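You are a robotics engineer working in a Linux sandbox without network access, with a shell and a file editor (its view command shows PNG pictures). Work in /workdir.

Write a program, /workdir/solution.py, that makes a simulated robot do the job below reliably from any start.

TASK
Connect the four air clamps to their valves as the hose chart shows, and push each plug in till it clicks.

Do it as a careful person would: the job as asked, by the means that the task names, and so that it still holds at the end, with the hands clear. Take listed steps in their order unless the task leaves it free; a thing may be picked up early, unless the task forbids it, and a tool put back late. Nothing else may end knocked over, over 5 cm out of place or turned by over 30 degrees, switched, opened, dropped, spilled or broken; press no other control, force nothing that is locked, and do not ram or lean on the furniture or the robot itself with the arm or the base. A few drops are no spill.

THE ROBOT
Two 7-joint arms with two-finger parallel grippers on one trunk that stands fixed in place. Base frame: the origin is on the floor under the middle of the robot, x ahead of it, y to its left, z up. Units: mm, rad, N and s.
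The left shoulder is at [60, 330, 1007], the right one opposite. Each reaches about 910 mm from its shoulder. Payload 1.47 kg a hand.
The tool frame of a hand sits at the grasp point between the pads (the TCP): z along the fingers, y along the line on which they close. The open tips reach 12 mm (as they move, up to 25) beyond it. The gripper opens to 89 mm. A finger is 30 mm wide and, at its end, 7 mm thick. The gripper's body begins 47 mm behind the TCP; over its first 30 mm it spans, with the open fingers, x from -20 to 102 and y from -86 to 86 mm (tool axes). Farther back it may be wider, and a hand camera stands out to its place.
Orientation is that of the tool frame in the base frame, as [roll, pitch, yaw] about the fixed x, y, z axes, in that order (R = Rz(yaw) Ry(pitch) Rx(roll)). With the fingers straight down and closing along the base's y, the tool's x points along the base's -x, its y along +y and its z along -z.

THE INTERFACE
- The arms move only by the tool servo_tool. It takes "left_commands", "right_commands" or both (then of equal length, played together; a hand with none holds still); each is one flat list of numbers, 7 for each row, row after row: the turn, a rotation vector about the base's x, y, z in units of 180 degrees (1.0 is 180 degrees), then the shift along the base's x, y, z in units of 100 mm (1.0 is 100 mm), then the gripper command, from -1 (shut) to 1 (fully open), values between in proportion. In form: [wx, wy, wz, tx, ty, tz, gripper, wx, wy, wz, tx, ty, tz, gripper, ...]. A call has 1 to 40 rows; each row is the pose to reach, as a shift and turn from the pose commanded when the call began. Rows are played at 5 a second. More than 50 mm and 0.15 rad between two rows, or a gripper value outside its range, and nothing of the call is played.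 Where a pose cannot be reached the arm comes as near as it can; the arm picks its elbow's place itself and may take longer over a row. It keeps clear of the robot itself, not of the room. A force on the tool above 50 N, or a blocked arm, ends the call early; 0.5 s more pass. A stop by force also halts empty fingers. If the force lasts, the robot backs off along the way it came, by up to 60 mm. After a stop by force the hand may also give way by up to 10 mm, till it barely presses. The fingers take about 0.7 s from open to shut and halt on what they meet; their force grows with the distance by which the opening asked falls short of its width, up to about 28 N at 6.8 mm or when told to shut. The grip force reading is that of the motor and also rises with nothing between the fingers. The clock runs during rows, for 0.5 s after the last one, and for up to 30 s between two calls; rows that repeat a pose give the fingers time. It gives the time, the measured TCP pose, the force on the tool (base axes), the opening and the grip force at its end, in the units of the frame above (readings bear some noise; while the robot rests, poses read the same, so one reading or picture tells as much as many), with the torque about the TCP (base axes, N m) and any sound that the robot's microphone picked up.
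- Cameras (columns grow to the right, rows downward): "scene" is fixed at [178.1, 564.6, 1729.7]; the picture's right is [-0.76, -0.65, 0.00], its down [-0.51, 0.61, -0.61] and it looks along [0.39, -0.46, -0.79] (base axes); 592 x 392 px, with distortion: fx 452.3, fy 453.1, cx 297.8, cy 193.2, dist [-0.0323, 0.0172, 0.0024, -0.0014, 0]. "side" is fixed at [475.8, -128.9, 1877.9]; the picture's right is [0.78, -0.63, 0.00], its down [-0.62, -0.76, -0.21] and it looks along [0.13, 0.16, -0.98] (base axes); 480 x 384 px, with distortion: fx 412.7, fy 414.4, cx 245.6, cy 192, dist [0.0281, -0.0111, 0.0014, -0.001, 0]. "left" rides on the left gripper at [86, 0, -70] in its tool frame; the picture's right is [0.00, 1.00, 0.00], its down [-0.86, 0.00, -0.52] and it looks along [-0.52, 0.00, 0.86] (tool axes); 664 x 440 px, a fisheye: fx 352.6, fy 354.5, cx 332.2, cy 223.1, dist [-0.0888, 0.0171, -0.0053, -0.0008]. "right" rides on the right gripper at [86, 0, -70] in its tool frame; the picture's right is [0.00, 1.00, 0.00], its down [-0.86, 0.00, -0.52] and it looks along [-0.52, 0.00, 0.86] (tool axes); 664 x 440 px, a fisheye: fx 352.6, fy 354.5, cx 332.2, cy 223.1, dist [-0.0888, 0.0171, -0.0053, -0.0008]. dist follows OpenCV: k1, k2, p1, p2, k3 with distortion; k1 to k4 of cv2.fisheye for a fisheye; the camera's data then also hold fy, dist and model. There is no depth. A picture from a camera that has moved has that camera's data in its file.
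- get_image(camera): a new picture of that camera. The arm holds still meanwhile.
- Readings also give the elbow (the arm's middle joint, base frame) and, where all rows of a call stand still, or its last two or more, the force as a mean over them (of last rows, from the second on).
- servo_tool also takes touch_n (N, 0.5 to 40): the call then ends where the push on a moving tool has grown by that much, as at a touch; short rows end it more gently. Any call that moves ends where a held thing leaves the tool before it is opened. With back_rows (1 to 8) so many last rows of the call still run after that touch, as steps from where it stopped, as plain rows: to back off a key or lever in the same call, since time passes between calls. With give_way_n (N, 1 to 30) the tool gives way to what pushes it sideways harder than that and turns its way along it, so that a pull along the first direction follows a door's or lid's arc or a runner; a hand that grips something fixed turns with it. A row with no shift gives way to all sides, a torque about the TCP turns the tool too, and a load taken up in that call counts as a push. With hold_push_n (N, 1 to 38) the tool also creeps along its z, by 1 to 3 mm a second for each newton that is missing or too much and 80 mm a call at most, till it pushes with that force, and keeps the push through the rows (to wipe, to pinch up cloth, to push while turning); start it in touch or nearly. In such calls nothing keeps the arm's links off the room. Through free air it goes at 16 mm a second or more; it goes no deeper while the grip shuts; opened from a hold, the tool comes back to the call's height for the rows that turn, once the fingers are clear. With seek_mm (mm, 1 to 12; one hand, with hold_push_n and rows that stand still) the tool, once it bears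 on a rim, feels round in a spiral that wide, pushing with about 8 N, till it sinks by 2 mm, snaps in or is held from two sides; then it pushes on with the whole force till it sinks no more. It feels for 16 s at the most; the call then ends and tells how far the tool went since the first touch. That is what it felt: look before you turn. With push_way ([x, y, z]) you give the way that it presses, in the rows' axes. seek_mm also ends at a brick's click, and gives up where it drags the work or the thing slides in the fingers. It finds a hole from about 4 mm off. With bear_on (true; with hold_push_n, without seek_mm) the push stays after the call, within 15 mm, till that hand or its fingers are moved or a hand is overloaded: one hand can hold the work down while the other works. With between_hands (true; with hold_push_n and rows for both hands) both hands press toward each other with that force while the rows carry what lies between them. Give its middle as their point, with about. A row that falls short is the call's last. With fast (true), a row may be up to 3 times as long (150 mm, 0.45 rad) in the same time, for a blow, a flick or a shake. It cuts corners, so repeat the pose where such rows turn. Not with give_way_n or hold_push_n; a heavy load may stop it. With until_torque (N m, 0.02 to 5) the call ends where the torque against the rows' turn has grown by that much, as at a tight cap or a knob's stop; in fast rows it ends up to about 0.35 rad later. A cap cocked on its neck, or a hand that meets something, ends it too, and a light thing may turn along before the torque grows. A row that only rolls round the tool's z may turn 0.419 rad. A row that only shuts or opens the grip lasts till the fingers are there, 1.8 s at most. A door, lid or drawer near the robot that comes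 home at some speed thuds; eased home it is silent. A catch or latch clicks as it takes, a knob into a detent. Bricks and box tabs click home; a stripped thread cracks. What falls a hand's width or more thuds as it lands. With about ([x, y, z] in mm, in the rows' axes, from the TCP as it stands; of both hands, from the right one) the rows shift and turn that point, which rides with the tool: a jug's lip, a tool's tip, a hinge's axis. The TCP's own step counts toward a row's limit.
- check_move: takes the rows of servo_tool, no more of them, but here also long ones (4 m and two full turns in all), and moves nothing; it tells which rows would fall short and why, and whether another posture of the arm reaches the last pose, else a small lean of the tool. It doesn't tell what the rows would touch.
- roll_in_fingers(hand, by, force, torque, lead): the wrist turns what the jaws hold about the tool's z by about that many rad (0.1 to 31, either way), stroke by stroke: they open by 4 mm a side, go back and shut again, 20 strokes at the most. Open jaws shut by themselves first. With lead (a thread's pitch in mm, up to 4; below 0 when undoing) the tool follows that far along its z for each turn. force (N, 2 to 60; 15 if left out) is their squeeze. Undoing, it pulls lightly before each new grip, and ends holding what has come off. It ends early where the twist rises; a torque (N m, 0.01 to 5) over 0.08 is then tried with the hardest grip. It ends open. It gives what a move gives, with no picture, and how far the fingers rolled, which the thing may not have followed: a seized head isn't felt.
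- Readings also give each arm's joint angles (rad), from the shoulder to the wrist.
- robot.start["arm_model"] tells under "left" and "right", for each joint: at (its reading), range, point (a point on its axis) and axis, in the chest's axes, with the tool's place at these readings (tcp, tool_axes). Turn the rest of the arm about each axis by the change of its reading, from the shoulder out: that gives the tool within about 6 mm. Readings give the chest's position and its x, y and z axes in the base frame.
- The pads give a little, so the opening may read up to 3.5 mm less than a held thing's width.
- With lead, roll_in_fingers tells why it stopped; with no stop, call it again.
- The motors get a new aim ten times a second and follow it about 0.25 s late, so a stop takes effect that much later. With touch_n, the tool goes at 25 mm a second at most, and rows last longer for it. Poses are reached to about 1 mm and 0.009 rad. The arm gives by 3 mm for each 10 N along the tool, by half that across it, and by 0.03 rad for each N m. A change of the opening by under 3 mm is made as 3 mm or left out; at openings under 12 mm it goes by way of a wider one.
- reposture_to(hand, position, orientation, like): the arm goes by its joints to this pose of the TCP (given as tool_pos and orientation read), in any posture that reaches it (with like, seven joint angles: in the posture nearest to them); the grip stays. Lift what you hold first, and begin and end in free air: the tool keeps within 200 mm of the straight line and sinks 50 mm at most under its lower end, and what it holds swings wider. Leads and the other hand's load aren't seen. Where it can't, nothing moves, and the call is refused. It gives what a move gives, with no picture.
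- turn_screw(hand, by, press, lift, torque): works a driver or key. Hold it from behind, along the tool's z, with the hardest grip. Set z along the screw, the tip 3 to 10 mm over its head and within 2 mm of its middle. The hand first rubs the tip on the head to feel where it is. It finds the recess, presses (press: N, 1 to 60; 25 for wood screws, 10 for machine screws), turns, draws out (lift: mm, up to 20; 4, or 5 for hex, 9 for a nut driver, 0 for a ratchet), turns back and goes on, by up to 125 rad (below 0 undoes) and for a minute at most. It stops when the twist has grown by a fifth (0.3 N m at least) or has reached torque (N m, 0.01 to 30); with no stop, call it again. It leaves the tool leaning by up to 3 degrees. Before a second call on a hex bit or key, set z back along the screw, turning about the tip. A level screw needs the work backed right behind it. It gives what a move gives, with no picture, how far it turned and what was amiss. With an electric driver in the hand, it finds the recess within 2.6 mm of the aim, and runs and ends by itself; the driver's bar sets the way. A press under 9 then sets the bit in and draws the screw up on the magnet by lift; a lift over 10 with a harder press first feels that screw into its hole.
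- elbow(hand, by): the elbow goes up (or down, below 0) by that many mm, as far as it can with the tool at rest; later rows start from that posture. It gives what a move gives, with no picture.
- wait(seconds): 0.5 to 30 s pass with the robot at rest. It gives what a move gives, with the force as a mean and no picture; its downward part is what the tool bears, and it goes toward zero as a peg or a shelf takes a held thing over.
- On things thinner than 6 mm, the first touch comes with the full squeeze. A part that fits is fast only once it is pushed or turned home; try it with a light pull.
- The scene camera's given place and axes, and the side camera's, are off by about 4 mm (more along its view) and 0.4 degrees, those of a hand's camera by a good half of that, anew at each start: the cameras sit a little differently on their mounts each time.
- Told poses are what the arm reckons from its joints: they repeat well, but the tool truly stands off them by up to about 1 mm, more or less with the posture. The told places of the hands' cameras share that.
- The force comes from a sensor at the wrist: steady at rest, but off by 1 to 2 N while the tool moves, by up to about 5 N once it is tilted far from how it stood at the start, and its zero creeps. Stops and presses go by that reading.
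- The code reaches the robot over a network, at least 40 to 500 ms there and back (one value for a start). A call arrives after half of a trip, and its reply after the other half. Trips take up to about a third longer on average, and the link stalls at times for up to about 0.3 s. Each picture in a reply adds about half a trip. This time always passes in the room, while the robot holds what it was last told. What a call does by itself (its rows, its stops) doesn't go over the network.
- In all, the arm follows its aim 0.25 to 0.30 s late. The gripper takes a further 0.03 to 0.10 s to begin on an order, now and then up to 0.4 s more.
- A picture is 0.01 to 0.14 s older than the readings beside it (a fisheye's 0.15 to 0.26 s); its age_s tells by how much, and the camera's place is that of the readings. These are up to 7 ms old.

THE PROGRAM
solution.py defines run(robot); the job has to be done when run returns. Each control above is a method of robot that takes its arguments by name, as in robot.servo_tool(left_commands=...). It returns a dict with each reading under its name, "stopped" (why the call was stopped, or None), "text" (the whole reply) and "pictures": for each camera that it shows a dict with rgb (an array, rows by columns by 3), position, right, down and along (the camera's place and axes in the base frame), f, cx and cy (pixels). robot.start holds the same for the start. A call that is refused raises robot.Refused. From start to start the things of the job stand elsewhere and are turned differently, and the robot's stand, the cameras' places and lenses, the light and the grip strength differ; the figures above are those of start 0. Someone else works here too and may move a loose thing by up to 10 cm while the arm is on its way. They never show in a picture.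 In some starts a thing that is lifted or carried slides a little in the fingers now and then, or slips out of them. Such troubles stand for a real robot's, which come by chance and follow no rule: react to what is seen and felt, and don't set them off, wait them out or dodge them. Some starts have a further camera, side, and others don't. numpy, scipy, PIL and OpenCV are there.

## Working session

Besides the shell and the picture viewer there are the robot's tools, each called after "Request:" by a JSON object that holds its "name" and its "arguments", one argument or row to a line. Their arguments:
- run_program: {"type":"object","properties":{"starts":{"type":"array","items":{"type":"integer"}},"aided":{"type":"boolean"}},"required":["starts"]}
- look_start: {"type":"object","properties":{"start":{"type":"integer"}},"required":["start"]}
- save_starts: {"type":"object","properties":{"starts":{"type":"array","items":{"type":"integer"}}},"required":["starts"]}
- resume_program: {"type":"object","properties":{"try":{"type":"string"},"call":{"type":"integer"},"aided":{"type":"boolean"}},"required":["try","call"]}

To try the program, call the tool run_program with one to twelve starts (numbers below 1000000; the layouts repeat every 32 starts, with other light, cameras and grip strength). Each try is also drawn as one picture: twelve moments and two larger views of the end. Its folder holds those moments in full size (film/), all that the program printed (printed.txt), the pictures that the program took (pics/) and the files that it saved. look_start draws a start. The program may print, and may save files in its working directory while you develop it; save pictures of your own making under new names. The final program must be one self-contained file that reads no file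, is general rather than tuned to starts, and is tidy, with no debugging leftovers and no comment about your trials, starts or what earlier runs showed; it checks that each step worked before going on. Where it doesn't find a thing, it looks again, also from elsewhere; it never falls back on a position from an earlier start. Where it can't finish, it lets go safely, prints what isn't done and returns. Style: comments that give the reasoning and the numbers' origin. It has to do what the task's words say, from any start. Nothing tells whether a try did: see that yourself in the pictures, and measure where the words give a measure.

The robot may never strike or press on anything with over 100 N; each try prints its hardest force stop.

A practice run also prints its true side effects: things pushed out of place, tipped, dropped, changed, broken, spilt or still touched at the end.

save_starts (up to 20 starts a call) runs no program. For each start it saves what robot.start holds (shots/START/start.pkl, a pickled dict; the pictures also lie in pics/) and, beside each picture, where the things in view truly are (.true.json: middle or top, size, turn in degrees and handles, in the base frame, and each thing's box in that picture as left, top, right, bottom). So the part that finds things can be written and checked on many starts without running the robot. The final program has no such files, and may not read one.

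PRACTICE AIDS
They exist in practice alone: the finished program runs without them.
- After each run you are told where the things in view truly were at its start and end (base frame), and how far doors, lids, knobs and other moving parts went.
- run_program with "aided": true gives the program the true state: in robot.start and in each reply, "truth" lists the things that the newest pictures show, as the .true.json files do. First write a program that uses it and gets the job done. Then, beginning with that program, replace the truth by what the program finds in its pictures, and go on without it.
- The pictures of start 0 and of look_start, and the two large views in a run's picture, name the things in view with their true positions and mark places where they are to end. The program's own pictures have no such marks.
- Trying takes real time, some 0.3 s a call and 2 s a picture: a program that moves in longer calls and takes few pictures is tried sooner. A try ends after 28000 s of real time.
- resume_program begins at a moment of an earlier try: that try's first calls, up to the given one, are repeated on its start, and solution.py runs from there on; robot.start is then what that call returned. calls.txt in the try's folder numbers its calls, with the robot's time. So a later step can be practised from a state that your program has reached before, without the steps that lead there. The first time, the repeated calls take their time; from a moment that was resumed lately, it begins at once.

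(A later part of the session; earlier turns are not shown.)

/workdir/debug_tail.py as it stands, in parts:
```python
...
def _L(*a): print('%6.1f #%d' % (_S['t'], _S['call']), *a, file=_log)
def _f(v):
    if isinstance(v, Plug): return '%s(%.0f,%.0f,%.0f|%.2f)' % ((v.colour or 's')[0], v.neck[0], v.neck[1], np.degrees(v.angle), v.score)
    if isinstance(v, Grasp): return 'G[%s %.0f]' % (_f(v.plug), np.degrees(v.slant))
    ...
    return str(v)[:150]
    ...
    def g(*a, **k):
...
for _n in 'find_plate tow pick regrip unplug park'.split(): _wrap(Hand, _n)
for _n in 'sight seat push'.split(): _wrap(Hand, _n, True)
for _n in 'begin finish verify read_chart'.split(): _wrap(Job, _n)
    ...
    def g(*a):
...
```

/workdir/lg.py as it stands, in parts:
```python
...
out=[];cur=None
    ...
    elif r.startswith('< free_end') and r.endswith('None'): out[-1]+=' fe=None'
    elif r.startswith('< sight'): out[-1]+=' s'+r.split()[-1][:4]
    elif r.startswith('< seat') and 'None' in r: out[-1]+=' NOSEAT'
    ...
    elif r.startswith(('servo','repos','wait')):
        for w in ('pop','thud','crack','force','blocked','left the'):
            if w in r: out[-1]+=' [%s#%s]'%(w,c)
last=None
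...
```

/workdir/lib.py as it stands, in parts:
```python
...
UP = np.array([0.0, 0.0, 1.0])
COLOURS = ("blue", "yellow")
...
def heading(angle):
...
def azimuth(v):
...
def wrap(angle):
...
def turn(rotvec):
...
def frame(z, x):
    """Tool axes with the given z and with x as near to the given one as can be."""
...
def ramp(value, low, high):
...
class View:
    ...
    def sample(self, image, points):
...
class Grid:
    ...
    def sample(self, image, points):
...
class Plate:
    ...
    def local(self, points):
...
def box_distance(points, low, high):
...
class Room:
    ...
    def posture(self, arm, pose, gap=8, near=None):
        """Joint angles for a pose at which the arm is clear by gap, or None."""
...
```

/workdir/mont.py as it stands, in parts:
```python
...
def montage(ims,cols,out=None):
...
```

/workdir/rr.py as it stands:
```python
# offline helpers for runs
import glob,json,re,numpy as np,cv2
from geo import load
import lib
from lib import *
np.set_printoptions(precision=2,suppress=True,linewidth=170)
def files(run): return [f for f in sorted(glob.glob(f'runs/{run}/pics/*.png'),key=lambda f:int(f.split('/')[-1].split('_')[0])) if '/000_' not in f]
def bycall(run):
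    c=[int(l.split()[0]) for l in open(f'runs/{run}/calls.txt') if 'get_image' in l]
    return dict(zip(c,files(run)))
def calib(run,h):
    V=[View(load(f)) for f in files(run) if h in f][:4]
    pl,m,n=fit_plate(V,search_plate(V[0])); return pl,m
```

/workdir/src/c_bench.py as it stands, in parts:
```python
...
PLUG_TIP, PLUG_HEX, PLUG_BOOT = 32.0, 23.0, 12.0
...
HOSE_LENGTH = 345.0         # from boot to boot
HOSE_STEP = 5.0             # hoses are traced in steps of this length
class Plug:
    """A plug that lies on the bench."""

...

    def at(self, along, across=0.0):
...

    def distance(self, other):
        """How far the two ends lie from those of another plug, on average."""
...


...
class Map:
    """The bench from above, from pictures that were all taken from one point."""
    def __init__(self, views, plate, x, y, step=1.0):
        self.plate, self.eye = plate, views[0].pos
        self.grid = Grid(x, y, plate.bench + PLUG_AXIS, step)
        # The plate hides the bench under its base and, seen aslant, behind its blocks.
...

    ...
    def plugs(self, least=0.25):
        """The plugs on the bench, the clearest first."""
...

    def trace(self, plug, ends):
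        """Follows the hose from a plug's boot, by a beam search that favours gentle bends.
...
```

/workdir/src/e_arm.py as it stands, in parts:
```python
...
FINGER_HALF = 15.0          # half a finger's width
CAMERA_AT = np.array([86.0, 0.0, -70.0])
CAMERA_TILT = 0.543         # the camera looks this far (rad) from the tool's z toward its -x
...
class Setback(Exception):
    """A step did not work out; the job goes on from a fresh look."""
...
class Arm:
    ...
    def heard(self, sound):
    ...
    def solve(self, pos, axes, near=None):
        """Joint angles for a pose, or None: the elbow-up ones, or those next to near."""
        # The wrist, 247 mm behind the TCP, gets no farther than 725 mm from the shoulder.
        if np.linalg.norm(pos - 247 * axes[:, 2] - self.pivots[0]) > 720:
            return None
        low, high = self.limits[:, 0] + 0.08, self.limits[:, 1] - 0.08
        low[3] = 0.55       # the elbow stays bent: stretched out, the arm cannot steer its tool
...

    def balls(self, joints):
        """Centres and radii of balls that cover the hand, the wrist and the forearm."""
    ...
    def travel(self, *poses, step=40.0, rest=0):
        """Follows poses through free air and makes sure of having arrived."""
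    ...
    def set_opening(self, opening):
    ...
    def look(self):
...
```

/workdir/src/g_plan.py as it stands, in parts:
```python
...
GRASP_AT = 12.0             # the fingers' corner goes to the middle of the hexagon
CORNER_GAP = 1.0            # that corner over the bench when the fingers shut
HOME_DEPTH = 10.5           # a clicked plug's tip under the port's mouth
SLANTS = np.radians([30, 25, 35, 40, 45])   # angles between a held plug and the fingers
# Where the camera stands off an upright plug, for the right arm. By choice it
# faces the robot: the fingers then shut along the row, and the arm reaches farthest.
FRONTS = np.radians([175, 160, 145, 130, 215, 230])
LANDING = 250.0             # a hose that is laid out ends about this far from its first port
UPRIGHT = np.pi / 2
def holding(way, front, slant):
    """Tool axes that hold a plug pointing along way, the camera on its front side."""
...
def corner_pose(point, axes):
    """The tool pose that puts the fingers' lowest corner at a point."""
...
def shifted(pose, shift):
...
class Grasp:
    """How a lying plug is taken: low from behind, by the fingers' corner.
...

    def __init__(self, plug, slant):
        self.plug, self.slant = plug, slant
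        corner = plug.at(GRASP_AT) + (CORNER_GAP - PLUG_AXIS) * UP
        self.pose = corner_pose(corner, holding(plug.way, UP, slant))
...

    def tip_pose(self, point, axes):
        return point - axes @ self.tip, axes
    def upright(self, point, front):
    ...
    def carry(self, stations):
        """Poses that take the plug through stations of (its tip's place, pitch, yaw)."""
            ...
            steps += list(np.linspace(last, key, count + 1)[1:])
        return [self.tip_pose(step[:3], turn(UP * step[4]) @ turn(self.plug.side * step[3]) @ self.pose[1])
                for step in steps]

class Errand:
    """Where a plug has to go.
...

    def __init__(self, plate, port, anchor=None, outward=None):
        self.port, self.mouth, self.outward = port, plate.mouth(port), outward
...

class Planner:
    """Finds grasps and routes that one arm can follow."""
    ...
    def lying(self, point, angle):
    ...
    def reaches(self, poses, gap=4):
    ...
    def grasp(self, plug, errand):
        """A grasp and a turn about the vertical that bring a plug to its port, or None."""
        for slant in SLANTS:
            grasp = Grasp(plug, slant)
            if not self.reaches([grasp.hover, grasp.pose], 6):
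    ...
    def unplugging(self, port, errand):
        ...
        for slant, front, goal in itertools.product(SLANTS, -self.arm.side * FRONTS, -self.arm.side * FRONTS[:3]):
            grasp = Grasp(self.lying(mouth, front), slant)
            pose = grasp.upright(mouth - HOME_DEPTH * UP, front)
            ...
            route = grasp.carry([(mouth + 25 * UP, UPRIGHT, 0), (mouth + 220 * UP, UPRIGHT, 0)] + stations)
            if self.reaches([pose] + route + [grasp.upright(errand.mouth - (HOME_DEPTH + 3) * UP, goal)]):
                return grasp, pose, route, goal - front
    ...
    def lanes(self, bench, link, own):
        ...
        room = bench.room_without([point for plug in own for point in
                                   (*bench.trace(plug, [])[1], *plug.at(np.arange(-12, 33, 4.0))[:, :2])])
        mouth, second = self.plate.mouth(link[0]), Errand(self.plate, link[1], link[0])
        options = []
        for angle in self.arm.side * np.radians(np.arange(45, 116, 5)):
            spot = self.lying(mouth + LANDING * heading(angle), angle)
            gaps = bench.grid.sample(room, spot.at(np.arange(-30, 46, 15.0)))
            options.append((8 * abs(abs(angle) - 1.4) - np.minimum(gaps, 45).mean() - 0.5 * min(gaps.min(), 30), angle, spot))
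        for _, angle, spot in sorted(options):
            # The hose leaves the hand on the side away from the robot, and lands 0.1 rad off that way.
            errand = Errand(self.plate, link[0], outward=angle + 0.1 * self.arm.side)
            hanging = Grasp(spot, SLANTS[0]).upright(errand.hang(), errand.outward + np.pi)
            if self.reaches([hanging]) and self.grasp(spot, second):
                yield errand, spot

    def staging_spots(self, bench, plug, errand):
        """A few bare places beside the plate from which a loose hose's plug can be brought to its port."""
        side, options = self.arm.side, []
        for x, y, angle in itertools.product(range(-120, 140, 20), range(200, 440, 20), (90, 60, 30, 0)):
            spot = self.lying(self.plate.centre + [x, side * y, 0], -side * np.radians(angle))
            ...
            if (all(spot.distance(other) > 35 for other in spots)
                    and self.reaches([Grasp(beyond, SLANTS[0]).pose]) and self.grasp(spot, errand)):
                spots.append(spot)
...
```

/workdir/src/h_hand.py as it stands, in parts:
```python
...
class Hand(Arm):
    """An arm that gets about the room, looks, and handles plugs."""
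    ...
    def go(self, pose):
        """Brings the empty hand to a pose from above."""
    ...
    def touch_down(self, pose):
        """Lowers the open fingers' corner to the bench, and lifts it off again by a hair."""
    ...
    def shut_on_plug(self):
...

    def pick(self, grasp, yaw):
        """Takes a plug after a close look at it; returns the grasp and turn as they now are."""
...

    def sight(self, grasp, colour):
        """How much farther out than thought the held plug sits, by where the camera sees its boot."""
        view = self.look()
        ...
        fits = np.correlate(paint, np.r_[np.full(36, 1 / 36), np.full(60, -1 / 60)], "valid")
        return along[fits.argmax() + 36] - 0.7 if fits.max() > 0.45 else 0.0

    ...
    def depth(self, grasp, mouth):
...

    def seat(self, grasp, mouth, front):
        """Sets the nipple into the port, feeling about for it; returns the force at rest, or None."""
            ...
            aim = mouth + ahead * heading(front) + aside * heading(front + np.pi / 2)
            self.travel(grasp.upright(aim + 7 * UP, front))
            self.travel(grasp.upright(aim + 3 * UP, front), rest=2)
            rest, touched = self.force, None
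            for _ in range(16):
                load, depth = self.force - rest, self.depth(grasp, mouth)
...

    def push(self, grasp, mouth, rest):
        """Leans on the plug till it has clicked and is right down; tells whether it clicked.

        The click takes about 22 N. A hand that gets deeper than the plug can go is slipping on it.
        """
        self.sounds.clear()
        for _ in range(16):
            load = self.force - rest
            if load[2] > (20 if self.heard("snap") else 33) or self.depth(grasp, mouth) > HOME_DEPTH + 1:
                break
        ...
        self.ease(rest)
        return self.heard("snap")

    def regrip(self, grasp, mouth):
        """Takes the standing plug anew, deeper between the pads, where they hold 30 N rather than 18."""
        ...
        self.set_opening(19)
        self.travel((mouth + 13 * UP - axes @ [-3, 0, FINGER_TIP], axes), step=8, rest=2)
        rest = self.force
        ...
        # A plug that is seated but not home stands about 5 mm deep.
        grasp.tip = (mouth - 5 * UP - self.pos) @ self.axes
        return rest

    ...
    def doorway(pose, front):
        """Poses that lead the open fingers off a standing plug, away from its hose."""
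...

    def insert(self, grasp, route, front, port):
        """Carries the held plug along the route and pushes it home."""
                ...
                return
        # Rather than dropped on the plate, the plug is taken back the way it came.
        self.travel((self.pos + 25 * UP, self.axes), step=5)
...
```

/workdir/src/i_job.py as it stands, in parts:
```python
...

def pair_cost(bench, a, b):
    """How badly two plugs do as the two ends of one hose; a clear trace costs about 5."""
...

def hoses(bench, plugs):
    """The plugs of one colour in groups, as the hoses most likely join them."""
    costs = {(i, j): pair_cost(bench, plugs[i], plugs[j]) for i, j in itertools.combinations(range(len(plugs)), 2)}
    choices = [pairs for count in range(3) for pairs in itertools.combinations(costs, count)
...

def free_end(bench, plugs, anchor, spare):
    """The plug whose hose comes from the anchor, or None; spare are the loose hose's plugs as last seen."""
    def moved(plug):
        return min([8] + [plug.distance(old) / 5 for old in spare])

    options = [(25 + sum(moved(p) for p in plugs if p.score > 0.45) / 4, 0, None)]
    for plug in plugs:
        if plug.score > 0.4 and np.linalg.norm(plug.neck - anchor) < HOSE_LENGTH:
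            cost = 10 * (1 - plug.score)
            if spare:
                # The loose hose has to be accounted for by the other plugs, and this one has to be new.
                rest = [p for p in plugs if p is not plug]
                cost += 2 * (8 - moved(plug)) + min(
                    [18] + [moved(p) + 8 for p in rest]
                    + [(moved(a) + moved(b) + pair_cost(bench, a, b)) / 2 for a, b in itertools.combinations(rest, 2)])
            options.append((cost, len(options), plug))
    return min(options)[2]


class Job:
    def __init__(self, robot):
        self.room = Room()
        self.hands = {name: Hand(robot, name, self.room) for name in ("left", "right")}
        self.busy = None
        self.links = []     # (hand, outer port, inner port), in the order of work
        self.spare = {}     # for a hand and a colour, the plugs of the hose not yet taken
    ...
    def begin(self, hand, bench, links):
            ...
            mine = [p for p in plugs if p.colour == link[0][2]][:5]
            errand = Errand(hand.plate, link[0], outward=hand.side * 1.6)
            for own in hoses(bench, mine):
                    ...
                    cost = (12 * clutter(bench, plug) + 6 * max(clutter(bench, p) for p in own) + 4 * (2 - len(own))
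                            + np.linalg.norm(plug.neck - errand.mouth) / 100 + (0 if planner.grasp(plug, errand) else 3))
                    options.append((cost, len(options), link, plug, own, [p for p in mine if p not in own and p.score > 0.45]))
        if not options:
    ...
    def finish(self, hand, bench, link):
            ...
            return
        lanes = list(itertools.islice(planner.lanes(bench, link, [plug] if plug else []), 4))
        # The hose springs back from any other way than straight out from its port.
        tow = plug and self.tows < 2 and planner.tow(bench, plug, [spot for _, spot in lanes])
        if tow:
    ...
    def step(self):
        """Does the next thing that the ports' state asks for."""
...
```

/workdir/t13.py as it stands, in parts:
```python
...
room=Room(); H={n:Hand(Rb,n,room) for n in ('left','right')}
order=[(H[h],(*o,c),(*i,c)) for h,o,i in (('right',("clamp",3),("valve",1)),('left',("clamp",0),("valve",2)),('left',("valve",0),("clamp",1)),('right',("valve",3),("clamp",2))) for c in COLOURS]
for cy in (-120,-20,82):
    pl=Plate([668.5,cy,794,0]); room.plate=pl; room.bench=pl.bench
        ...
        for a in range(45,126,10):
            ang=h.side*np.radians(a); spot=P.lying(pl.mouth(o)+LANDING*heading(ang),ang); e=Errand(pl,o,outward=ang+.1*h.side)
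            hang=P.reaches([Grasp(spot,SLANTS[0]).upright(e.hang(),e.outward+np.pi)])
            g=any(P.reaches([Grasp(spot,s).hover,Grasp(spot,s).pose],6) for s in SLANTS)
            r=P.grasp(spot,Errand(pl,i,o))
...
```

View /workdir/v/a.png

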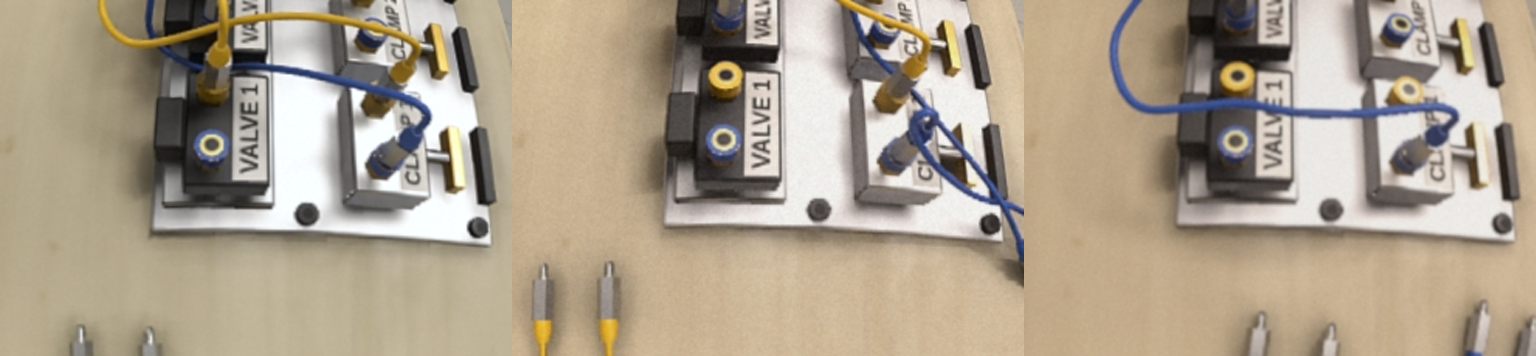

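```bash
cd /workdir; python3 - <<'E'
def edit(path,*pairs):
    s=open(path).read()
    for p in pairs:
        if len(p)==2:
            assert p[0] in s,(path,p[0]); s=s.replace(p[0],p[1])
        else:
            a=s.index(p[0]); b=s.index(p[1],a) if p[1] else len(s); s=s[:a]+p[2]+s[b:]
    open(path,'w').write(s)
open('ed.py','w').write('''def edit(path,*pairs):
    """(old,new) or (from,upto,new)"""
    s=open(path).read()
    for p in pairs:
        if len(p)==2:
            assert p[0] in s,(path,p[0]); s=s.replace(p[0],p[1])
        else:
            a=s.index(p[0]); b=s.index(p[1],a) if p[1] else len(s); s=s[:a]+p[2]+s[b:]
    open(path,'w').write(s)
''')
edit('src/c_bench.py',
('''    """A plug that lies on the bench."""''','    def at(','''    """A plug that lies on the bench; its hose may lift its boot, which tilts it nose down."""

    def __init__(self, colour, neck, angle, score, tilt=0.0):
        self.colour, self.neck, self.angle, self.score, self.tilt = colour, neck, angle, score, tilt
        self.way, self.side = np.cos(tilt) * heading(angle) - np.sin(tilt) * UP, heading(angle + np.pi / 2)
        self.top = np.cross(self.way, self.side)

'''),
('''        self.plate, self.eye = plate, views[0].pos
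''','''        self.plate, self.eye, self.traces = plate, views[0].pos, {}
'''),
('    def trace(',None,'''    def trace(self, plug):
        """Follows the hose from a plug's boot, by a beam search that favours gentle bends.

        For each step, gives the paths that were kept (cheapest first), their headings and their costs.
        A step over bare bench costs 1.
        """
        if plug in self.traces:
            return self.traces[plug]
        own = cv2.GaussianBlur(self.colour[plug.colour], (0, 0), 1.0)
        # Where the other colour crosses, the hose may well run underneath.
        cover = self.colour[COLOURS[1 - COLOURS.index(plug.colour)]]
        cover = ramp(cv2.dilate(cover, np.ones((3, 3))), 0, 0.5)
        hose = np.maximum(0.85 * ramp(own, 0.02, 0.35) + 0.15 * own, 0.6 * cover)
        bends = np.radians([0, -4, 4, -9, 9, -15, 15, -22, 22, -31, 31])
        paths = plug.at(-PLUG_BOOT)[None, None, :2]
        angles, costs, last_bends = np.array([plug.angle + np.pi]), np.zeros(1), np.zeros(1)
        steps = self.traces[plug] = [(paths, angles, costs)]
        for _ in range(int(1.2 * HOSE_LENGTH / HOSE_STEP)):
            new_angles = angles[:, None] + bends
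            strides = HOSE_STEP * np.stack([np.cos(new_angles), np.sin(new_angles)], -1)
            points = paths[:, -1:] + strides
            new_costs = (costs[:, None] + 1 - self.grid.sample(hose, points) + 1.5 * bends ** 2
                         + 1.5 * (bends - last_bends[:, None]) ** 2).ravel()
            order = np.argsort(new_costs)
            cells = np.rint(np.c_[points.reshape(-1, 2) / 2, new_angles.ravel() / 0.15]) @ [1, 2048, 2048 ** 2]
            keep = order[np.sort(np.unique(cells[order], return_index=True)[1])[:250]]
            paths = np.concatenate([paths[keep // len(bends)], points.reshape(-1, 1, 2)[keep]], 1)
            angles, costs, last_bends = new_angles.ravel()[keep], new_costs[keep], bends[keep % len(bends)]
            steps.append((paths, angles, costs))
        return steps

    def course(self, plug):
        """The likeliest course of a plug's hose, to a little past its middle."""
        return self.trace(plug)[int(0.6 * HOSE_LENGTH / HOSE_STEP)][0][0]

    def pair_cost(self, a, b):
        """How badly two plugs do as the two ends of one hose: about 5 if they are, 25 or more if not."""
        cost = 25
        for one, other in ((a, b), (b, a)):
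            for count, (paths, angles, costs) in enumerate(self.trace(one)):
                near = ((np.linalg.norm(paths[:, -1] - other.at(-PLUG_BOOT)[:2], axis=1) < HOSE_STEP)
                        & (np.cos(angles - other.angle) > 0.6))
                cost = min(cost, costs.min(initial=25, where=near) + abs(count * HOSE_STEP - HOSE_LENGTH) / 12)
        # A hose that nobody has touched lies folded, its plugs side by side.
        offset = b.neck - a.neck
        folded = abs(offset @ a.way) < 14 and 28 < abs(offset @ a.side) < 48 and a.way @ b.way > 0.9
        return cost + (0 if folded else 6)

    def anchor_cost(self, plug, mouth):
        """Likewise for a plug's hose leading to the plug that stands in a port."""
        sight = mouth + 50 * UP - self.eye
        seen = (self.eye + sight * (self.plate.bench - self.eye[2]) / sight[2])[:2]
        # The hose arches toward the camera there, so it only has to come near.
        return min(costs.min(initial=25, where=np.linalg.norm(paths[:, -1] - seen, axis=1) < 70)
                   for paths, _, costs in self.trace(plug)[25:])
'''))
edit('src/e_arm.py',
('''        # The wrist, 247 mm''','        low, high =','''        if np.linalg.norm(pos - WRIST * axes[:, 2] - self.pivots[0]) > WRIST_REACH + 35:
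            return None
'''),
('CAMERA_AT =','WRIST = 247.0               # the wrist lies this far behind the TCP\nWRIST_REACH = 685.0         # and works well up to this far from the shoulder\nCAMERA_AT ='),
('    def balls(','''    def drawn_in(self, pose):
        """A pose, moved level toward the shoulder as far as the arm's reach needs."""
        pos, axes = pose
        arm = pos - WRIST * axes[:, 2] - self.pivots[0]
        excess = np.hypot(*arm[:2]) - np.sqrt(WRIST_REACH ** 2 - arm[2] ** 2)
        return pos - max(excess, 0) * heading(azimuth(arm)), axes

    def balls('''))
edit('src/g_plan.py',
('[175, 160, 145, 130, 215, 230]','[175, 185, 160, 193, 145, 222, 130, 232]'),
('        corner = plug.at(GRASP_AT)','    def tip_pose','''        middle = plug.at(GRASP_AT)
        corner = middle - plug.top * (middle[2] - floor - CORNER_GAP) / plug.top[2]
        self.pose = corner_pose(corner, holding(plug.way, plug.top, slant))
        self.hover = shifted(self.pose, 55 * UP - 30 * plug.way)
        # The plug's tip, its direction and its side toward the camera, in tool axes.
        self.tip, self.way, self.front = np.array([plug.at(PLUG_TIP) - self.pose[0], plug.way, plug.top]) @ self.pose[1]

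'''),
('def __init__(self, plug, slant):','def __init__(self, plug, slant, floor):'),
('        return [self.tip_pose(step[:3]','class Errand','''        axes = [turn(UP * yaw) @ turn(self.plug.side * (pitch - self.plug.tilt)) @ self.pose[1] for *_, pitch, yaw in steps]
        return [self.tip_pose(step[:3], a) for step, a in zip(steps, axes)]


'''),
('''    def __init__(self, plate, port, anchor=None''','class Planner','''    def __init__(self, arm, port, anchor=None, outward=None):
        self.arm, self.port, self.mouth, self.outward = arm, port, arm.plate.mouth(port), outward
        self.anchor = None if anchor is None else arm.plate.mouth(anchor)

    def hang(self):
        """Where the first plug is held for the whole hose to hang clear of the bench."""
        return self.mouth + 300 * heading(self.outward) + 240 * UP

    def route(self, grasp, yaw, standing=None):
        """Poses from the bench, or from the mouth that the plug is standing in, to just over the port.

        Turns are made with the fingers straight down, where they cost the least reach.
        Standing plugs reach 35 mm over the mouths, and their hoses about 90 mm.
        """
        tip, steep = grasp.plug.at(PLUG_TIP), UPRIGHT - grasp.slant
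        stations = [(tip + 25 * UP, grasp.plug.tilt, 0)]
        if self.anchor is None:
            # A hose remembers its fold: carried low, it flips its other plug onto the plate.
            # So it is hung up, that plug is set down, and the hose is drawn straight toward the port.
            way, inward = heading(self.outward), wrap(self.outward + np.pi - grasp.plug.angle)
            if standing is None:
                stations += [((tip + self.hang()) / 2 + 105 * UP, 0.4, inward / 2)]
            else:
                stations = [(standing + 25 * UP, UPRIGHT, 0), (standing + 220 * UP, steep, 0)]
            stations += [(self.hang(), steep, inward), (self.mouth + 220 * way + 140 * UP, UPRIGHT, inward),
                         (self.mouth + 30 * way + 95 * UP, UPRIGHT, yaw)]
        else:
            # An arc over the anchor leaves the hose no slack to snag with.
            stations += [(0.7 * tip + 0.3 * self.anchor + 140 * UP, steep, 0.15 * yaw),
                         (self.anchor + 180 * UP, steep, 0.9 * yaw), (self.mouth + 105 * UP, UPRIGHT, yaw)]
        poses = grasp.carry(stations + [(self.mouth + 55 * UP, UPRIGHT, yaw), (self.mouth + 22 * UP, UPRIGHT, yaw)])
        return poses[:1] + [self.arm.drawn_in(pose) for pose in poses[1:-1]] + poses[-1:]


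'''),
('grasp = Grasp(plug, slant)','grasp = Grasp(plug, slant, self.plate.bench)'),
('''            grasp = Grasp(self.lying(mouth, front), slant)''','            if self.reaches([pose]','''            grasp = Grasp(self.lying(mouth, front), slant, self.plate.bench)
            pose = grasp.upright(mouth - HOME_DEPTH * UP, front)
            route = errand.route(grasp, goal - front, mouth)
'''),
('bench.trace(plug, [])[1]','bench.course(plug)'),
('Errand(self.plate, link[1]','Errand(self.arm, link[1]'),
('        for angle in self.arm.side * np.radians(np.arange(45','    def staging_spots','''        for angle in self.arm.side * np.radians(np.arange(45, 116, 5)):
            # The hose leaves the hand on the side away from the robot, and lands 0.12 rad off that way.
            errand = Errand(self.arm, link[0], outward=angle + 0.12 * self.arm.side)
            spot = self.lying(mouth + LANDING * heading(angle), angle)
            gaps = bench.grid.sample(room, spot.at(np.arange(-60, 61, 15.0)))
            # Nearer to the robot than the plate's clamps, the plug could swing over the bench's edge.
            if self.plate.local(errand.hang())[0] > -115:
                options.append((10 * abs(abs(angle) - 1.4) - np.minimum(gaps, 45).mean() - 0.5 * min(gaps.min(), 30),
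                                angle, errand, spot))
        for _, angle, errand, spot in sorted(options):
            hanging = (errand.hang() + 30 * UP, frame(-UP, -heading(angle)))
            if self.reaches([hanging]) and self.grasp(spot, second):
                yield errand, spot

'''),
('Grasp(beyond, SLANTS[0])','Grasp(beyond, SLANTS[0], self.plate.bench)'),
('LANDING = 250.0 ','LANDING = 235.0 '))
edit('src/h_hand.py',
('    def pick(','    def sight(','''    def inspect(self, grasp):
        """The plug as two close looks show it: their parallax tells how high its neck is."""
        (x, y, _), plug = grasp.plug.neck, grasp.plug
        self.go(shifted(grasp.hover, 60 * plug.way) if self.room.posture(
            self, shifted(grasp.hover, 60 * plug.way)) is not None else shifted(grasp.hover, 70 * UP - 50 * plug.way))
        sightings, slopes = [], []
        for _ in range(2):
            close = Map([self.look()], self.plate, (x - 70, x + 70), (y - 70, y + 70), 0.5)
            seen = [p for p in close.plugs(0.2) if p.colour == plug.colour and p.distance(plug) < 14]
            if not seen:
                raise Setback("the plug is no longer there")
            sightings.append(seen[0])
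            slopes.append((close.eye - seen[0].neck) / (close.eye - seen[0].neck)[2])
            self.travel(grasp.hover)
        spread = slopes[0] - slopes[1]
        # The 1.5 mm taken off are the measure's noise; most plugs lie flat.
        height = np.clip((sightings[1].neck - sightings[0].neck) @ spread / (spread @ spread + 0.01), 0, 20)
        height = min(height, max(0, 2 * (height - 1.5)))
        # A lifted plug rests on its hexagon's front edge, and from 18 degrees on, on its nipple.
        tilt = np.interp(height, [0, 7, 12.7, 20], np.radians([0, 18, 30, 45]))
        neck = (sightings[0].neck + sightings[1].neck + height * (slopes[0] + slopes[1])) / 2
        return Plug(plug.colour, neck, azimuth(sightings[0].way + sightings[1].way), plug.score, tilt)

    def pick(self, grasp, yaw):
        """Takes a plug after a close look at it; returns the grasp and turn as they now are."""
        made = Grasp(self.inspect(grasp), grasp.slant, self.plate.bench)
        self.touch_down(made.pose)
        self.shut_on_plug()
        return made, yaw + wrap(grasp.plug.angle - made.plug.angle)

'''),
('''        """How much farther out than thought the held plug sits, by where the camera sees its boot."""''','''        """Corrects how far out the plug sits in the fingers, by where the camera sees its boot."""'''),
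('''        return along[fits.argmax() + 36] - 0.7 if fits.max() > 0.45 else 0.0''','''        if fits.max() > 0.45:
            grasp.tip = grasp.tip + (along[fits.argmax() + 36] - 0.7) * grasp.way'''),
('    def seat(','''    def stir(self, grasp, mouth, front):
        """Circles the nipple just over the port, to push off a hose that sags onto it.

        Such a hose would be pinched under the hexagon. 11 mm out, it drops between the collars.
        """
        axes = np.array([heading(front), heading(front + np.pi / 2)])
        standing = np.reshape([self.plate.mouth(port) for port in self.room.filled], (-1, 3))
        path = [mouth + 8 * UP, mouth + 1.5 * UP]
        for angle in front + np.arange(10) * np.pi / 4:
            for radius in (11, 8, 5, 0):
                point = mouth + radius * heading(angle) + 1.5 * UP
                # The fingers, as far up as a standing plug reaches, cover this box.
                if box_distance((standing - point) @ axes.T, [-8, -14], [45, 14]).min(initial=9) > 8:
                    break
            path.append(point)
        self.travel(*[grasp.upright(point, front) for point in path + [mouth + 1.5 * UP]], step=6)

    def seat('''),
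('''            self.travel(grasp.upright(aim + 7 * UP, front))
''','''            self.travel(grasp.upright(aim + 4 * UP, front))
'''),
('    def push(','        self.sounds.clear()\n        for _ in range(16)','''    def push(self, grasp, mouth, rest):
        """Leans on the plug till it has clicked and is right down, or till the fingers slip.

        The click takes about 22 N. A hand that gets deeper than the plug can go is slipping on it.
        """
'''),
('''        self.sounds.clear()
        for _ in range(16)''','        for _ in range(16)'),
('''(20 if self.heard("snap") else 33)''','(22 if self.heard("snap") else 30)'),
('''        return self.heard("snap")
''',''),
('''        grasp.tip = (mouth - 5 * UP - self.pos) @ self.axes
''','''        grasp.tip = (mouth - 5 * UP - self.pos) @ self.axes
'''),
('    def insert(','        # Rather than dropped','''    def press_home(self, grasp, port, rest):
        """Pushes a seated plug in; tells whether it clicked and is seen to be right down."""
        mouth = self.plate.mouth(port)
        self.sounds.clear()
        for attempt in range(3):
            if attempt:
                rest = self.regrip(grasp, mouth)
                self.sight(grasp, port[2])
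            self.push(grasp, mouth, rest)
            self.sight(grasp, port[2])
            # A hose under the hexagon would keep it 3 mm up.
            if self.heard("snap") and self.depth(grasp, mouth) > HOME_DEPTH - 1.8:
                return True
        return False

    def insert(self, grasp, route, front, port):
        """Carries the held plug along the route and pushes it home."""
        mouth = self.plate.mouth(port)
        self.travel(*route, step=30)
        for _ in range(3):
            if self.width < 8:
                raise Setback("the plug slipped out of the fingers")
            self.sight(grasp, port[2])
            self.stir(grasp, mouth, front)
            rest = self.seat(grasp, mouth, front)
            if rest is None:
                break
            if self.press_home(grasp, port, rest):
                self.room.filled.add(port)
                self.set_opening(22)
                self.travel(*self.doorway((self.pos, self.axes), front), step=20)
                return
            self.travel((self.pos + 25 * UP, self.axes), step=5)
'''))
edit('src/i_job.py',
('def pair_cost(','def hoses(',''),
('pair_cost(bench, plugs[i], plugs[j])','bench.pair_cost(plugs[i], plugs[j])'),
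('def free_end(','class Job','''def free_end(bench, plugs, anchor, spare):
    """The plug whose hose comes from the anchor, or None.

    Taking a plug of the colour's other hose would join the wrong ports, so a choice also
    has to account for that hose, whose plugs were last seen as spare. Costs are as in a trace.
    """
    def moved(plug):
        return min([8] + [plug.distance(old) / 5 for old in spare])

    def rest_cost(rest):
        ways = [(24 if spare else 0, ())]
        if spare:
            ways += [(14 + moved(p), (p,)) for p in rest]
            ways += [((moved(a) + moved(b) + bench.pair_cost(a, b)) / 2, (a, b)) for a, b in itertools.combinations(rest, 2)]
        return min(cost + 15 * sum(p.score > 0.45 and p not in used for p in rest) for cost, used in ways)

    options = [(10 + rest_cost(plugs), 0, None)]
    for plug in plugs:
        if plug.score > 0.35 and np.linalg.norm(plug.neck - anchor) < HOSE_LENGTH + 20:
            cost = 6 * (1 - plug.score) + 8 - moved(plug) + bench.anchor_cost(plug, anchor) / 2
            options.append((cost + rest_cost([p for p in plugs if p is not plug]), len(options), plug))
    return min(options)[2]


'''),
('Errand(hand.plate, ','Errand(hand, '),
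('[spot for _, spot in lanes])','[spot for _, spot in lanes if spot.distance(plug) > 35])'),
('[plug] if plug else []), 4))','[plug] if plug else []), 6))'))
edit('debug_tail.py',
("for _n in 'sight seat push'.split()","""_sg = Hand.sight
def _sight(h, g, c):
    t = g.tip; _sg(h, g, c); _L('< sight = %.1f/%.1f' % ((g.tip - t) @ g.way, h.plate.centre[2] - (h.pos + h.axes @ g.tip)[2]))
Hand.sight = _sight
_ac = Map.anchor_cost
def _acost(m, p, a):
    r = _ac(m, p, a); _L('anchor_cost', _f(p), '%.1f' % r); return r
Map.anchor_cost = _acost
for _n in 'inspect seat press_home'.split()"""),
("np.degrees(v.angle), v.score)","np.degrees(v.angle), v.score) + ('t%.0f' % np.degrees(v.tilt) if v.tilt else '')"))
edit('lg.py',("out[-1]+=' s'+r.split()[-1][:4]","out[-1]+=' '+r.split()[-1].replace('.0','')\n    elif r.startswith('< inspect') and ')t' in r: out[-1]+=' '+r[r.index(')t')+1:]\n    elif r.startswith('< press_home') and 'False' in r: out[-1]+=' NOTHOME'"),
("'force','blocked'","'a force','blocked'"),("if w in r:","if w in r and 'touch' not in r:"))
edit('t13.py',('Errand(pl,','Errand(h,'),('Grasp(spot,s)','Grasp(spot,s,pl.bench)'),("P.reaches([Grasp(spot,SLANTS[0]).upright(e.hang(),e.outward+np.pi)])","P.reaches([(e.hang()+30*UP,frame(-UP,-heading(ang)))])"),('(-120,-20,82)','(-120,82)'))
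E
./build.sh debug_tail.py; time python3 t13.py; grep -m1 -o "stopped in row.*" runs/014_start4/log.txt
```

```text
-120 c 4 b  -G35 -G35 -G35 HG35 HG35 HG35 HG35 HG35 HG35 YYYYY-Y- YYYYY-Y-
-120 c 4 y  -G30 -G30 -G30 -G30 HG30 HG30 HG30 HG30 HG30 YYYY-Y-Y YY-Y-Y--
-120 c 1 b  -G30 -G30 -G30 HG30 HG30 HG30 HG30 HG30 HG30 YYYY-Y-Y YY-Y----
-120 c 1 y  -G35 -G35 -G35 HG35 HG35 HG35 HG35 HG35 HG35 YYYYY-Y- YY-Y----
-120 v 1 b  ---- ---- ---- -G40 HG40 HG40 HG40 HG40 HG45 YY-Y-Y-Y YYYY----
-120 v 1 y  ---- ---- ---- ---- ---- H--- H--- H--- H--- YY-Y---- YYYYY-Y-
-120 v 4 b  -G35 -G35 -G35 -G35 -G35 HG35 HG35 HG35 HG35 YY-Y---- YYYY----
-120 v 4 y  -G30 -G30 -G30 -G30 -G30 HG30 HG30 HG30 HG30 YY-Y-Y-Y YYYY----
82 c 4 b  -G35 -G35 -G35 HG35 HG35 HG35 HG35 HG35 HG35 YYYYY-Y- YY-Y----
82 c 4 y  -G30 -G30 -G30 HG30 HG30 HG30 HG30 HG30 HG30 YYYY-Y-Y YY-Y-Y--
82 c 1 b  -G30 -G30 -G30 HG30 HG30 HG30 HG30 HG30 HG30 YYYY-Y-Y YY-Y----
82 c 1 y  -G35 -G35 -G35 HG35 HG35 HG35 HG35 HG35 HG35 YYYYY-Y- YYYYY-Y-
82 v 1 b  -G30 -G30 -G30 -G30 -G30 HG30 HG30 HG30 HG30 YY-Y-Y-Y YYYY----
82 v 1 y  -G35 -G35 -G35 -G35 -G35 HG35 HG35 HG35 HG35 YY-Y---- YYYYY-Y-
82 v 4 b  ---- ---- ---- -G40 -G40 HG40 HG40 HG40 HG45 YY-Y---- YYYY----
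82 v 4 y  ---- ---- -G30 -G30 -G30 HG30 HG35 HG35 HG40 YY-Y-Y-Y YYYY----
stopped in row 12 (right hand): the force on the tool changed by as much as was asked; the commanded pose now lies on the row's line, as far along as the tool got  
real	0m6.913s
user	0m6.942s
sys	0m0.072s
```

```bash
cd /workdir; python3 - <<'E'
from ed import edit
edit('src/g_plan.py',
('np.radians([30, 25, 35, 40, 45])   #','np.radians([30, 35, 25, 40, 45, 50, 55])    #'),
('        middle = plug.at(GRASP_AT)\n','''        # The fingers' end slopes toward the tip; 9.6 mm across it passes the port's collar, which it has to clear.
        middle = plug.at(min(GRASP_AT, PLUG_TIP - HOME_DEPTH - 9.6 * np.tan(slant)))
'''))
edit('src/h_hand.py',
('self.travel((mouth + 13 * UP - axes','self.travel((mouth + max(13, 9 + 5 * np.tan(grasp.slant)) * UP - axes'))
edit('src/i_job.py',
('''            errand = Errand(hand, link[0], outward=hand.side * 1.6)
''','''            errand = Errand(hand, link[0], outward=hand.side * 1.6)
            # A plug in the outermost port would stand in the way of the hose from the one beside it.
            outermost = link[0][2] == ("blue" if hand.side > 0 else "yellow")
'''),
('''+ (0 if planner.grasp(plug, errand) else 3))''','''+ (0 if planner.grasp(plug, errand) else 3)
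                            + 4 * outermost)'''))
edit('lg.py',("'a force','blocked'","'force','blocked'"),("'touch' not in r","'as was asked' not in r"))
E
./build.sh debug_tail.py; python3 t13.py | grep "^-120 v 1"
```

```text
-120 v 1 b  ---- ---- ---- -G40 HG40 HG40 HG40 HG40 HG45 YY-Y-Y-Y YYYY----
-120 v 1 y  ---- ---- ---- ---- -G55 HG50 HG50 HG50 HG50 YY-Y---- YYYYY-Y-
```

Request:
{"name": "run_program", "arguments": {
  "starts": [4,0,1,2]
}}

```text
start 4: the program ran to its end; ended at 1383 s after 729 calls; force stops 0; side effects: none; picture: runs/015_start4/film.png
truly, at the start (base frame, mm): blue hose middle [637.0, 323.0, 744.0]; blue hose plug middle [627.0, 216.0, 746.0], turned -116.0 degrees; blue hose plug middle [590.0, 225.0, 746.0], turned 157.0 degrees; yellow hose middle [628.0, -360.0, 743.0]; yellow hose plug middle [620.0, -254.0, 746.0], turned 104.0 degrees; yellow hose plug middle [583.0, -263.0, 746.0], turned 104.0 degrees; blue hose middle [779.0, -241.0, 746.0]; blue hose plug middle [820.0, -144.0, 746.0], turned 98.0 degrees; blue hose plug middle [783.0, -135.0, 746.0], turned 74.0 degrees; yellow hose middle [663.0, 328.0, 743.0]; yellow hose plug middle [705.0, 227.0, 746.0], turned 26.0 degrees; yellow hose plug middle [667.0, 223.0, 746.0], turned 24.0 degrees; blue hose middle [768.0, 326.0, 743.0]; blue hose plug middle [780.0, 220.0, 746.0], turned 86.0 degrees; blue hose plug middle [742.0, 222.0, 746.0], turned 86.0 degrees; yellow hose middle [741.0, -407.0, 743.0]
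truly, at the end (base frame, mm): blue hose middle [711.0, 64.0, 840.0]; blue hose plug middle [625.0, 118.0, 807.0], turned 8.0 degrees; blue hose plug middle [711.0, -42.0, 807.0], turned 95.0 degrees; yellow hose middle [687.0, -82.0, 826.0]; yellow hose plug middle [625.0, -158.0, 806.0], turned -6.0 degrees; yellow hose plug middle [712.0, 2.0, 806.0], turned 26.0 degrees; blue hose middle [689.0, -48.0, 823.0]; blue hose plug middle [625.0, -122.0, 806.0], turned -6.0 degrees; blue hose plug middle [712.0, 38.0, 806.0], turned 54.0 degrees; yellow hose middle [707.0, 28.0, 821.0]; yellow hose plug middle [712.0, -78.0, 806.0], turned -85.0 degrees; yellow hose plug middle [624.0, 82.0, 806.0], turned -169.0 degrees; blue hose middle [763.0, 327.0, 743.0]; blue hose plug middle [779.0, 220.0, 746.0], turned 124.0 degrees; blue hose plug middle [742.0, 223.0, 746.0], turned 120.0 degrees; yellow hose middle [741.0, -407.0, 743.0]
trying again: the plug is no longer there
trying again: the plug is no longer there
trying again: the plug is no longer there
trying again: the plug is no longer there
trying again: the plug is no longer there
trying again: the plug is no longer there
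trying again: the plug is no longer there
trying again: the plug is no longer there
end t=1383 real=1181 calls=729

start 0: the program ran to its end; ended at 210 s after 154 calls; force stops 0; side effects: none; picture: runs/015_start0/film.png
truly, at the start (base frame, mm): blue hose middle [618.0, 442.0, 743.0]; blue hose plug middle [582.0, 342.0, 746.0], turned 105.0 degrees; blue hose plug middle [548.0, 360.0, 746.0], turned 52.0 degrees; yellow hose middle [549.0, -259.0, 743.0]; yellow hose plug middle [571.0, -154.0, 746.0], turned 88.0 degrees; yellow hose plug middle [533.0, -153.0, 746.0], turned 88.0 degrees; blue hose middle [664.0, -245.0, 743.0]; blue hose plug middle [660.0, -138.0, 746.0], turned 102.0 degrees; blue hose plug middle [623.0, -146.0, 746.0], turned 102.0 degrees; yellow hose middle [721.0, 461.0, 744.0]; yellow hose plug middle [724.0, 357.0, 746.0], turned -84.0 degrees; yellow hose plug middle [683.0, 364.0, 746.0], turned -109.0 degrees; blue hose middle [836.0, 311.0, 743.0]; blue hose plug middle [817.0, 205.0, 746.0], turned 3.0 degrees; blue hose plug middle [781.0, 219.0, 746.0], turned 41.0 degrees; yellow hose middle [833.0, -189.0, 743.0]
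truly, at the end (base frame, mm): blue hose middle [618.0, 442.0, 743.0]; blue hose plug middle [582.0, 342.0, 746.0], turned 105.0 degrees; blue hose plug middle [548.0, 360.0, 746.0], turned 52.0 degrees; yellow hose middle [549.0, -259.0, 743.0]; yellow hose plug middle [571.0, -154.0, 746.0], turned 88.0 degrees; yellow hose plug middle [533.0, -153.0, 746.0], turned 88.0 degrees; blue hose middle [664.0, -245.0, 743.0]; blue hose plug middle [660.0, -138.0, 746.0], turned 102.0 degrees; blue hose plug middle [623.0, -146.0, 746.0], turned 102.0 degrees; yellow hose middle [721.0, 461.0, 744.0]; yellow hose plug middle [724.0, 357.0, 746.0], turned -84.0 degrees; yellow hose plug middle [683.0, 364.0, 746.0], turned -109.0 degrees; blue hose middle [836.0, 311.0, 743.0]; blue hose plug middle [817.0, 205.0, 746.0], turned 3.0 degrees; blue hose plug middle [781.0, 219.0, 746.0], turned 41.0 degrees; yellow hose middle [833.0, -189.0, 743.0]
trying again: the plug is no longer there
trying again: the plug is no longer there
trying again: the plug is no longer there
trying again: the plug is no longer there
trying again: the plug is no longer there
trying again: the plug is no longer there
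trying again: the plug is no longer there
trying again: the plug is no longer there
end t=210 real=151 calls=154

start 1: the program ran to its end; ended at 407 s after 267 calls; force stops 0; side effects: none; picture: runs/015_start1/film.png
truly, at the start (base frame, mm): blue hose middle [573.0, 264.0, 743.0]; blue hose plug middle [569.0, 157.0, 746.0], turned 78.0 degrees; blue hose plug middle [532.0, 165.0, 746.0], turned 78.0 degrees; yellow hose middle [608.0, -430.0, 743.0]; yellow hose plug middle [610.0, -323.0, 746.0], turned 99.0 degrees; yellow hose plug middle [572.0, -329.0, 746.0], turned 99.0 degrees; blue hose middle [730.0, -320.0, 746.0]; blue hose plug middle [806.0, -245.0, 746.0], turned 47.0 degrees; blue hose plug middle [768.0, -242.0, 746.0], turned 160.0 degrees; yellow hose middle [696.0, 273.0, 743.0]; yellow hose plug middle [699.0, 166.0, 746.0], turned 81.0 degrees; yellow hose plug middle [661.0, 172.0, 746.0], turned 81.0 degrees; blue hose middle [761.0, 257.0, 743.0]; blue hose plug middle [770.0, 150.0, 746.0], turned 85.0 degrees; blue hose plug middle [732.0, 153.0, 746.0], turned 84.0 degrees; yellow hose middle [745.0, -435.0, 743.0]
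truly, at the end (base frame, mm): blue hose middle [573.0, 264.0, 743.0]; blue hose plug middle [569.0, 157.0, 746.0], turned 78.0 degrees; blue hose plug middle [532.0, 165.0, 746.0], turned 78.0 degrees; yellow hose middle [677.0, -383.0, 744.0]; yellow hose plug middle [660.0, -267.0, 746.0], turned -66.0 degrees; yellow hose plug middle [573.0, -332.0, 746.0], turned 57.0 degrees; blue hose middle [623.0, -272.0, 780.0]; blue hose plug middle [637.0, -432.0, 746.0], turned 9.0 degrees; blue hose plug middle [625.0, -172.0, 806.0], turned -17.0 degrees; yellow hose middle [696.0, 273.0, 743.0]; yellow hose plug middle [699.0, 166.0, 746.0], turned 81.0 degrees; yellow hose plug middle [661.0, 172.0, 746.0], turned 81.0 degrees; blue hose middle [761.0, 257.0, 743.0]; blue hose plug middle [770.0, 150.0, 746.0], turned 85.0 degrees; blue hose plug middle [732.0, 153.0, 746.0], turned 84.0 degrees; yellow hose middle [742.0, -435.0, 743.0]
trying again: the plug is no longer there
trying again: the plug is no longer there
trying again: the plug is no longer there
trying again: the plug is no longer there
trying again: the plug is no longer there
trying again: the plug is no longer there
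end t=406 real=338 calls=267

start 2: the program ran to its end; ended at 327 s after 216 calls; force stops 0; side effects: none; picture: runs/015_start2/film.png
truly, at the start (base frame, mm): blue hose middle [591.0, 296.0, 743.0]; blue hose plug middle [580.0, 192.0, 746.0], turned -107.0 degrees; blue hose plug middle [557.0, 194.0, 746.0], turned 36.0 degrees; yellow hose middle [593.0, -431.0, 743.0]; yellow hose plug middle [595.0, -324.0, 746.0], turned 88.0 degrees; yellow hose plug middle [560.0, -329.0, 746.0], turned 84.0 degrees; blue hose middle [641.0, -443.0, 744.0]; blue hose plug middle [692.0, -353.0, 746.0], turned 161.0 degrees; blue hose plug middle [661.0, -334.0, 746.0], turned 163.0 degrees; yellow hose middle [625.0, 258.0, 744.0]; yellow hose plug middle [672.0, 161.0, 746.0], turned 170.0 degrees; yellow hose plug middle [634.0, 153.0, 746.0], turned -170.0 degrees; blue hose middle [781.0, 166.0, 744.0]; blue hose plug middle [834.0, 77.0, 746.0], turned 88.0 degrees; blue hose plug middle [799.0, 61.0, 746.0], turned 141.0 degrees; yellow hose middle [740.0, -390.0, 743.0]
truly, at the end (base frame, mm): blue hose middle [591.0, 296.0, 743.0]; blue hose plug middle [580.0, 192.0, 746.0], turned -107.0 degrees; blue hose plug middle [557.0, 194.0, 746.0], turned 36.0 degrees; yellow hose middle [593.0, -431.0, 743.0]; yellow hose plug middle [595.0, -324.0, 746.0], turned 88.0 degrees; yellow hose plug middle [560.0, -329.0, 746.0], turned 84.0 degrees; blue hose middle [644.0, -277.0, 779.0]; blue hose plug middle [687.0, -431.0, 746.0], turned 6.0 degrees; blue hose plug middle [625.0, -172.0, 806.0], turned -35.0 degrees; yellow hose middle [625.0, 258.0, 744.0]; yellow hose plug middle [672.0, 161.0, 746.0], turned 170.0 degrees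; yellow hose plug middle [634.0, 153.0, 746.0], turned -170.0 degrees; blue hose middle [781.0, 166.0, 744.0]; blue hose plug middle [834.0, 77.0, 746.0], turned 88.0 degrees; blue hose plug middle [799.0, 61.0, 746.0], turned 141.0 degrees; yellow hose middle [740.0, -390.0, 743.0]
trying again: the plug is no longer there
trying again: the plug is no longer there
trying again: the plug is no longer there
trying again: the plug is no longer there
trying again: the plug is no longer there
trying again: the plug is no longer there
trying again: the plug is no longer there
trying again: the plug is no longer there
end t=327 real=245 calls=216
```

```bash
cd /workdir; python3 lg.py 015_start4 | awk '!/no longer/ || !n++'; python3 lg.py 015_start1 0 250; python3 - <<'E'
from rr import *; from mont import montage
B=bycall('015_start0'); ks=[k for k in B if 40<k<52]; print(ks)
a=cv2.imread(B[ks[-1]]); c=cv2.imread(sorted(glob.glob('runs/015_start0/c_*.jpg'))[0])
montage([cv2.resize(a,None,fx=.6,fy=.6),cv2.resize(c,None,fx=.7,fy=.7)],2,'v/a.png')
E
```

```text
  73 #44 B r 1.1/-21.4 -2.5/9.5 b(818,-155,75|0.64) C4b@-82+
 159 #90 F r b(686,-308,-104|0.75) V2b- TOW
 198 #107 F r -0.9/-23.6 -6.7/5.4 rg 0.6/5.5 -0.9/9.7 b(684,-351,-77|0.76) V2b+
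 322 #174 B r 1/-21.2 -5.7/6.8 rg 0.8/5.8 -1.2/10.3 y(623,-265,106|0.74) C4y@-92+
 422 #232 F r y(654,-342,-115|0.88) V2y- TOW
 461 #249 F r 0.6/-21.2 -0.7/10.1 y(648,-379,-111|0.80) V2y+
 560 #299 B l 0.3/-21.6 -5.7/6.3 rg 1.6/6.6 -3.9/10.2 y(664,235,-79|0.83) C1y@82+
 665 #359 F l -1.2/-23 -4.2/6.3 rg 5.5/10.5 -2/9.9 y(719,316,77|0.75) V3y+
 788 #425 B l -0.5/-22.6 -7.4/6 rg 1.6/6.5 -3.9/10.4 b(612,237,-108|0.89) C1b@87+
 895 #488 F l !the plug is no longer there
 929 #504 F l -1.4/-23.2 -5/9.9 b(710,362,78|0.73) V3b+
1025 #554 B l 0.1/-21.4 -1.7/10 y(804,147,-69|0.56) V1y@102+
1116 #602 F l y(731,232,100|0.70) C2y- TOW

  57 #45 B r !the plug is no longer there
  75 #59 B r -1.2/-22.7 -7.7/5.9 rg 1.6/6.5 -2/10.4 b(767,-251,82|0.73) C4b@-87+
 151 #117 F r b(617,-423,-91|0.74) V2b- TOW
 182 #134 F r b(682,-400,-46|0.52) V2b- TOW
 212 #151 F r b(663,-407,-50|0.58) V2b- UNPLUG [pop#156] -0.5/-22.4
[43, 47]
```

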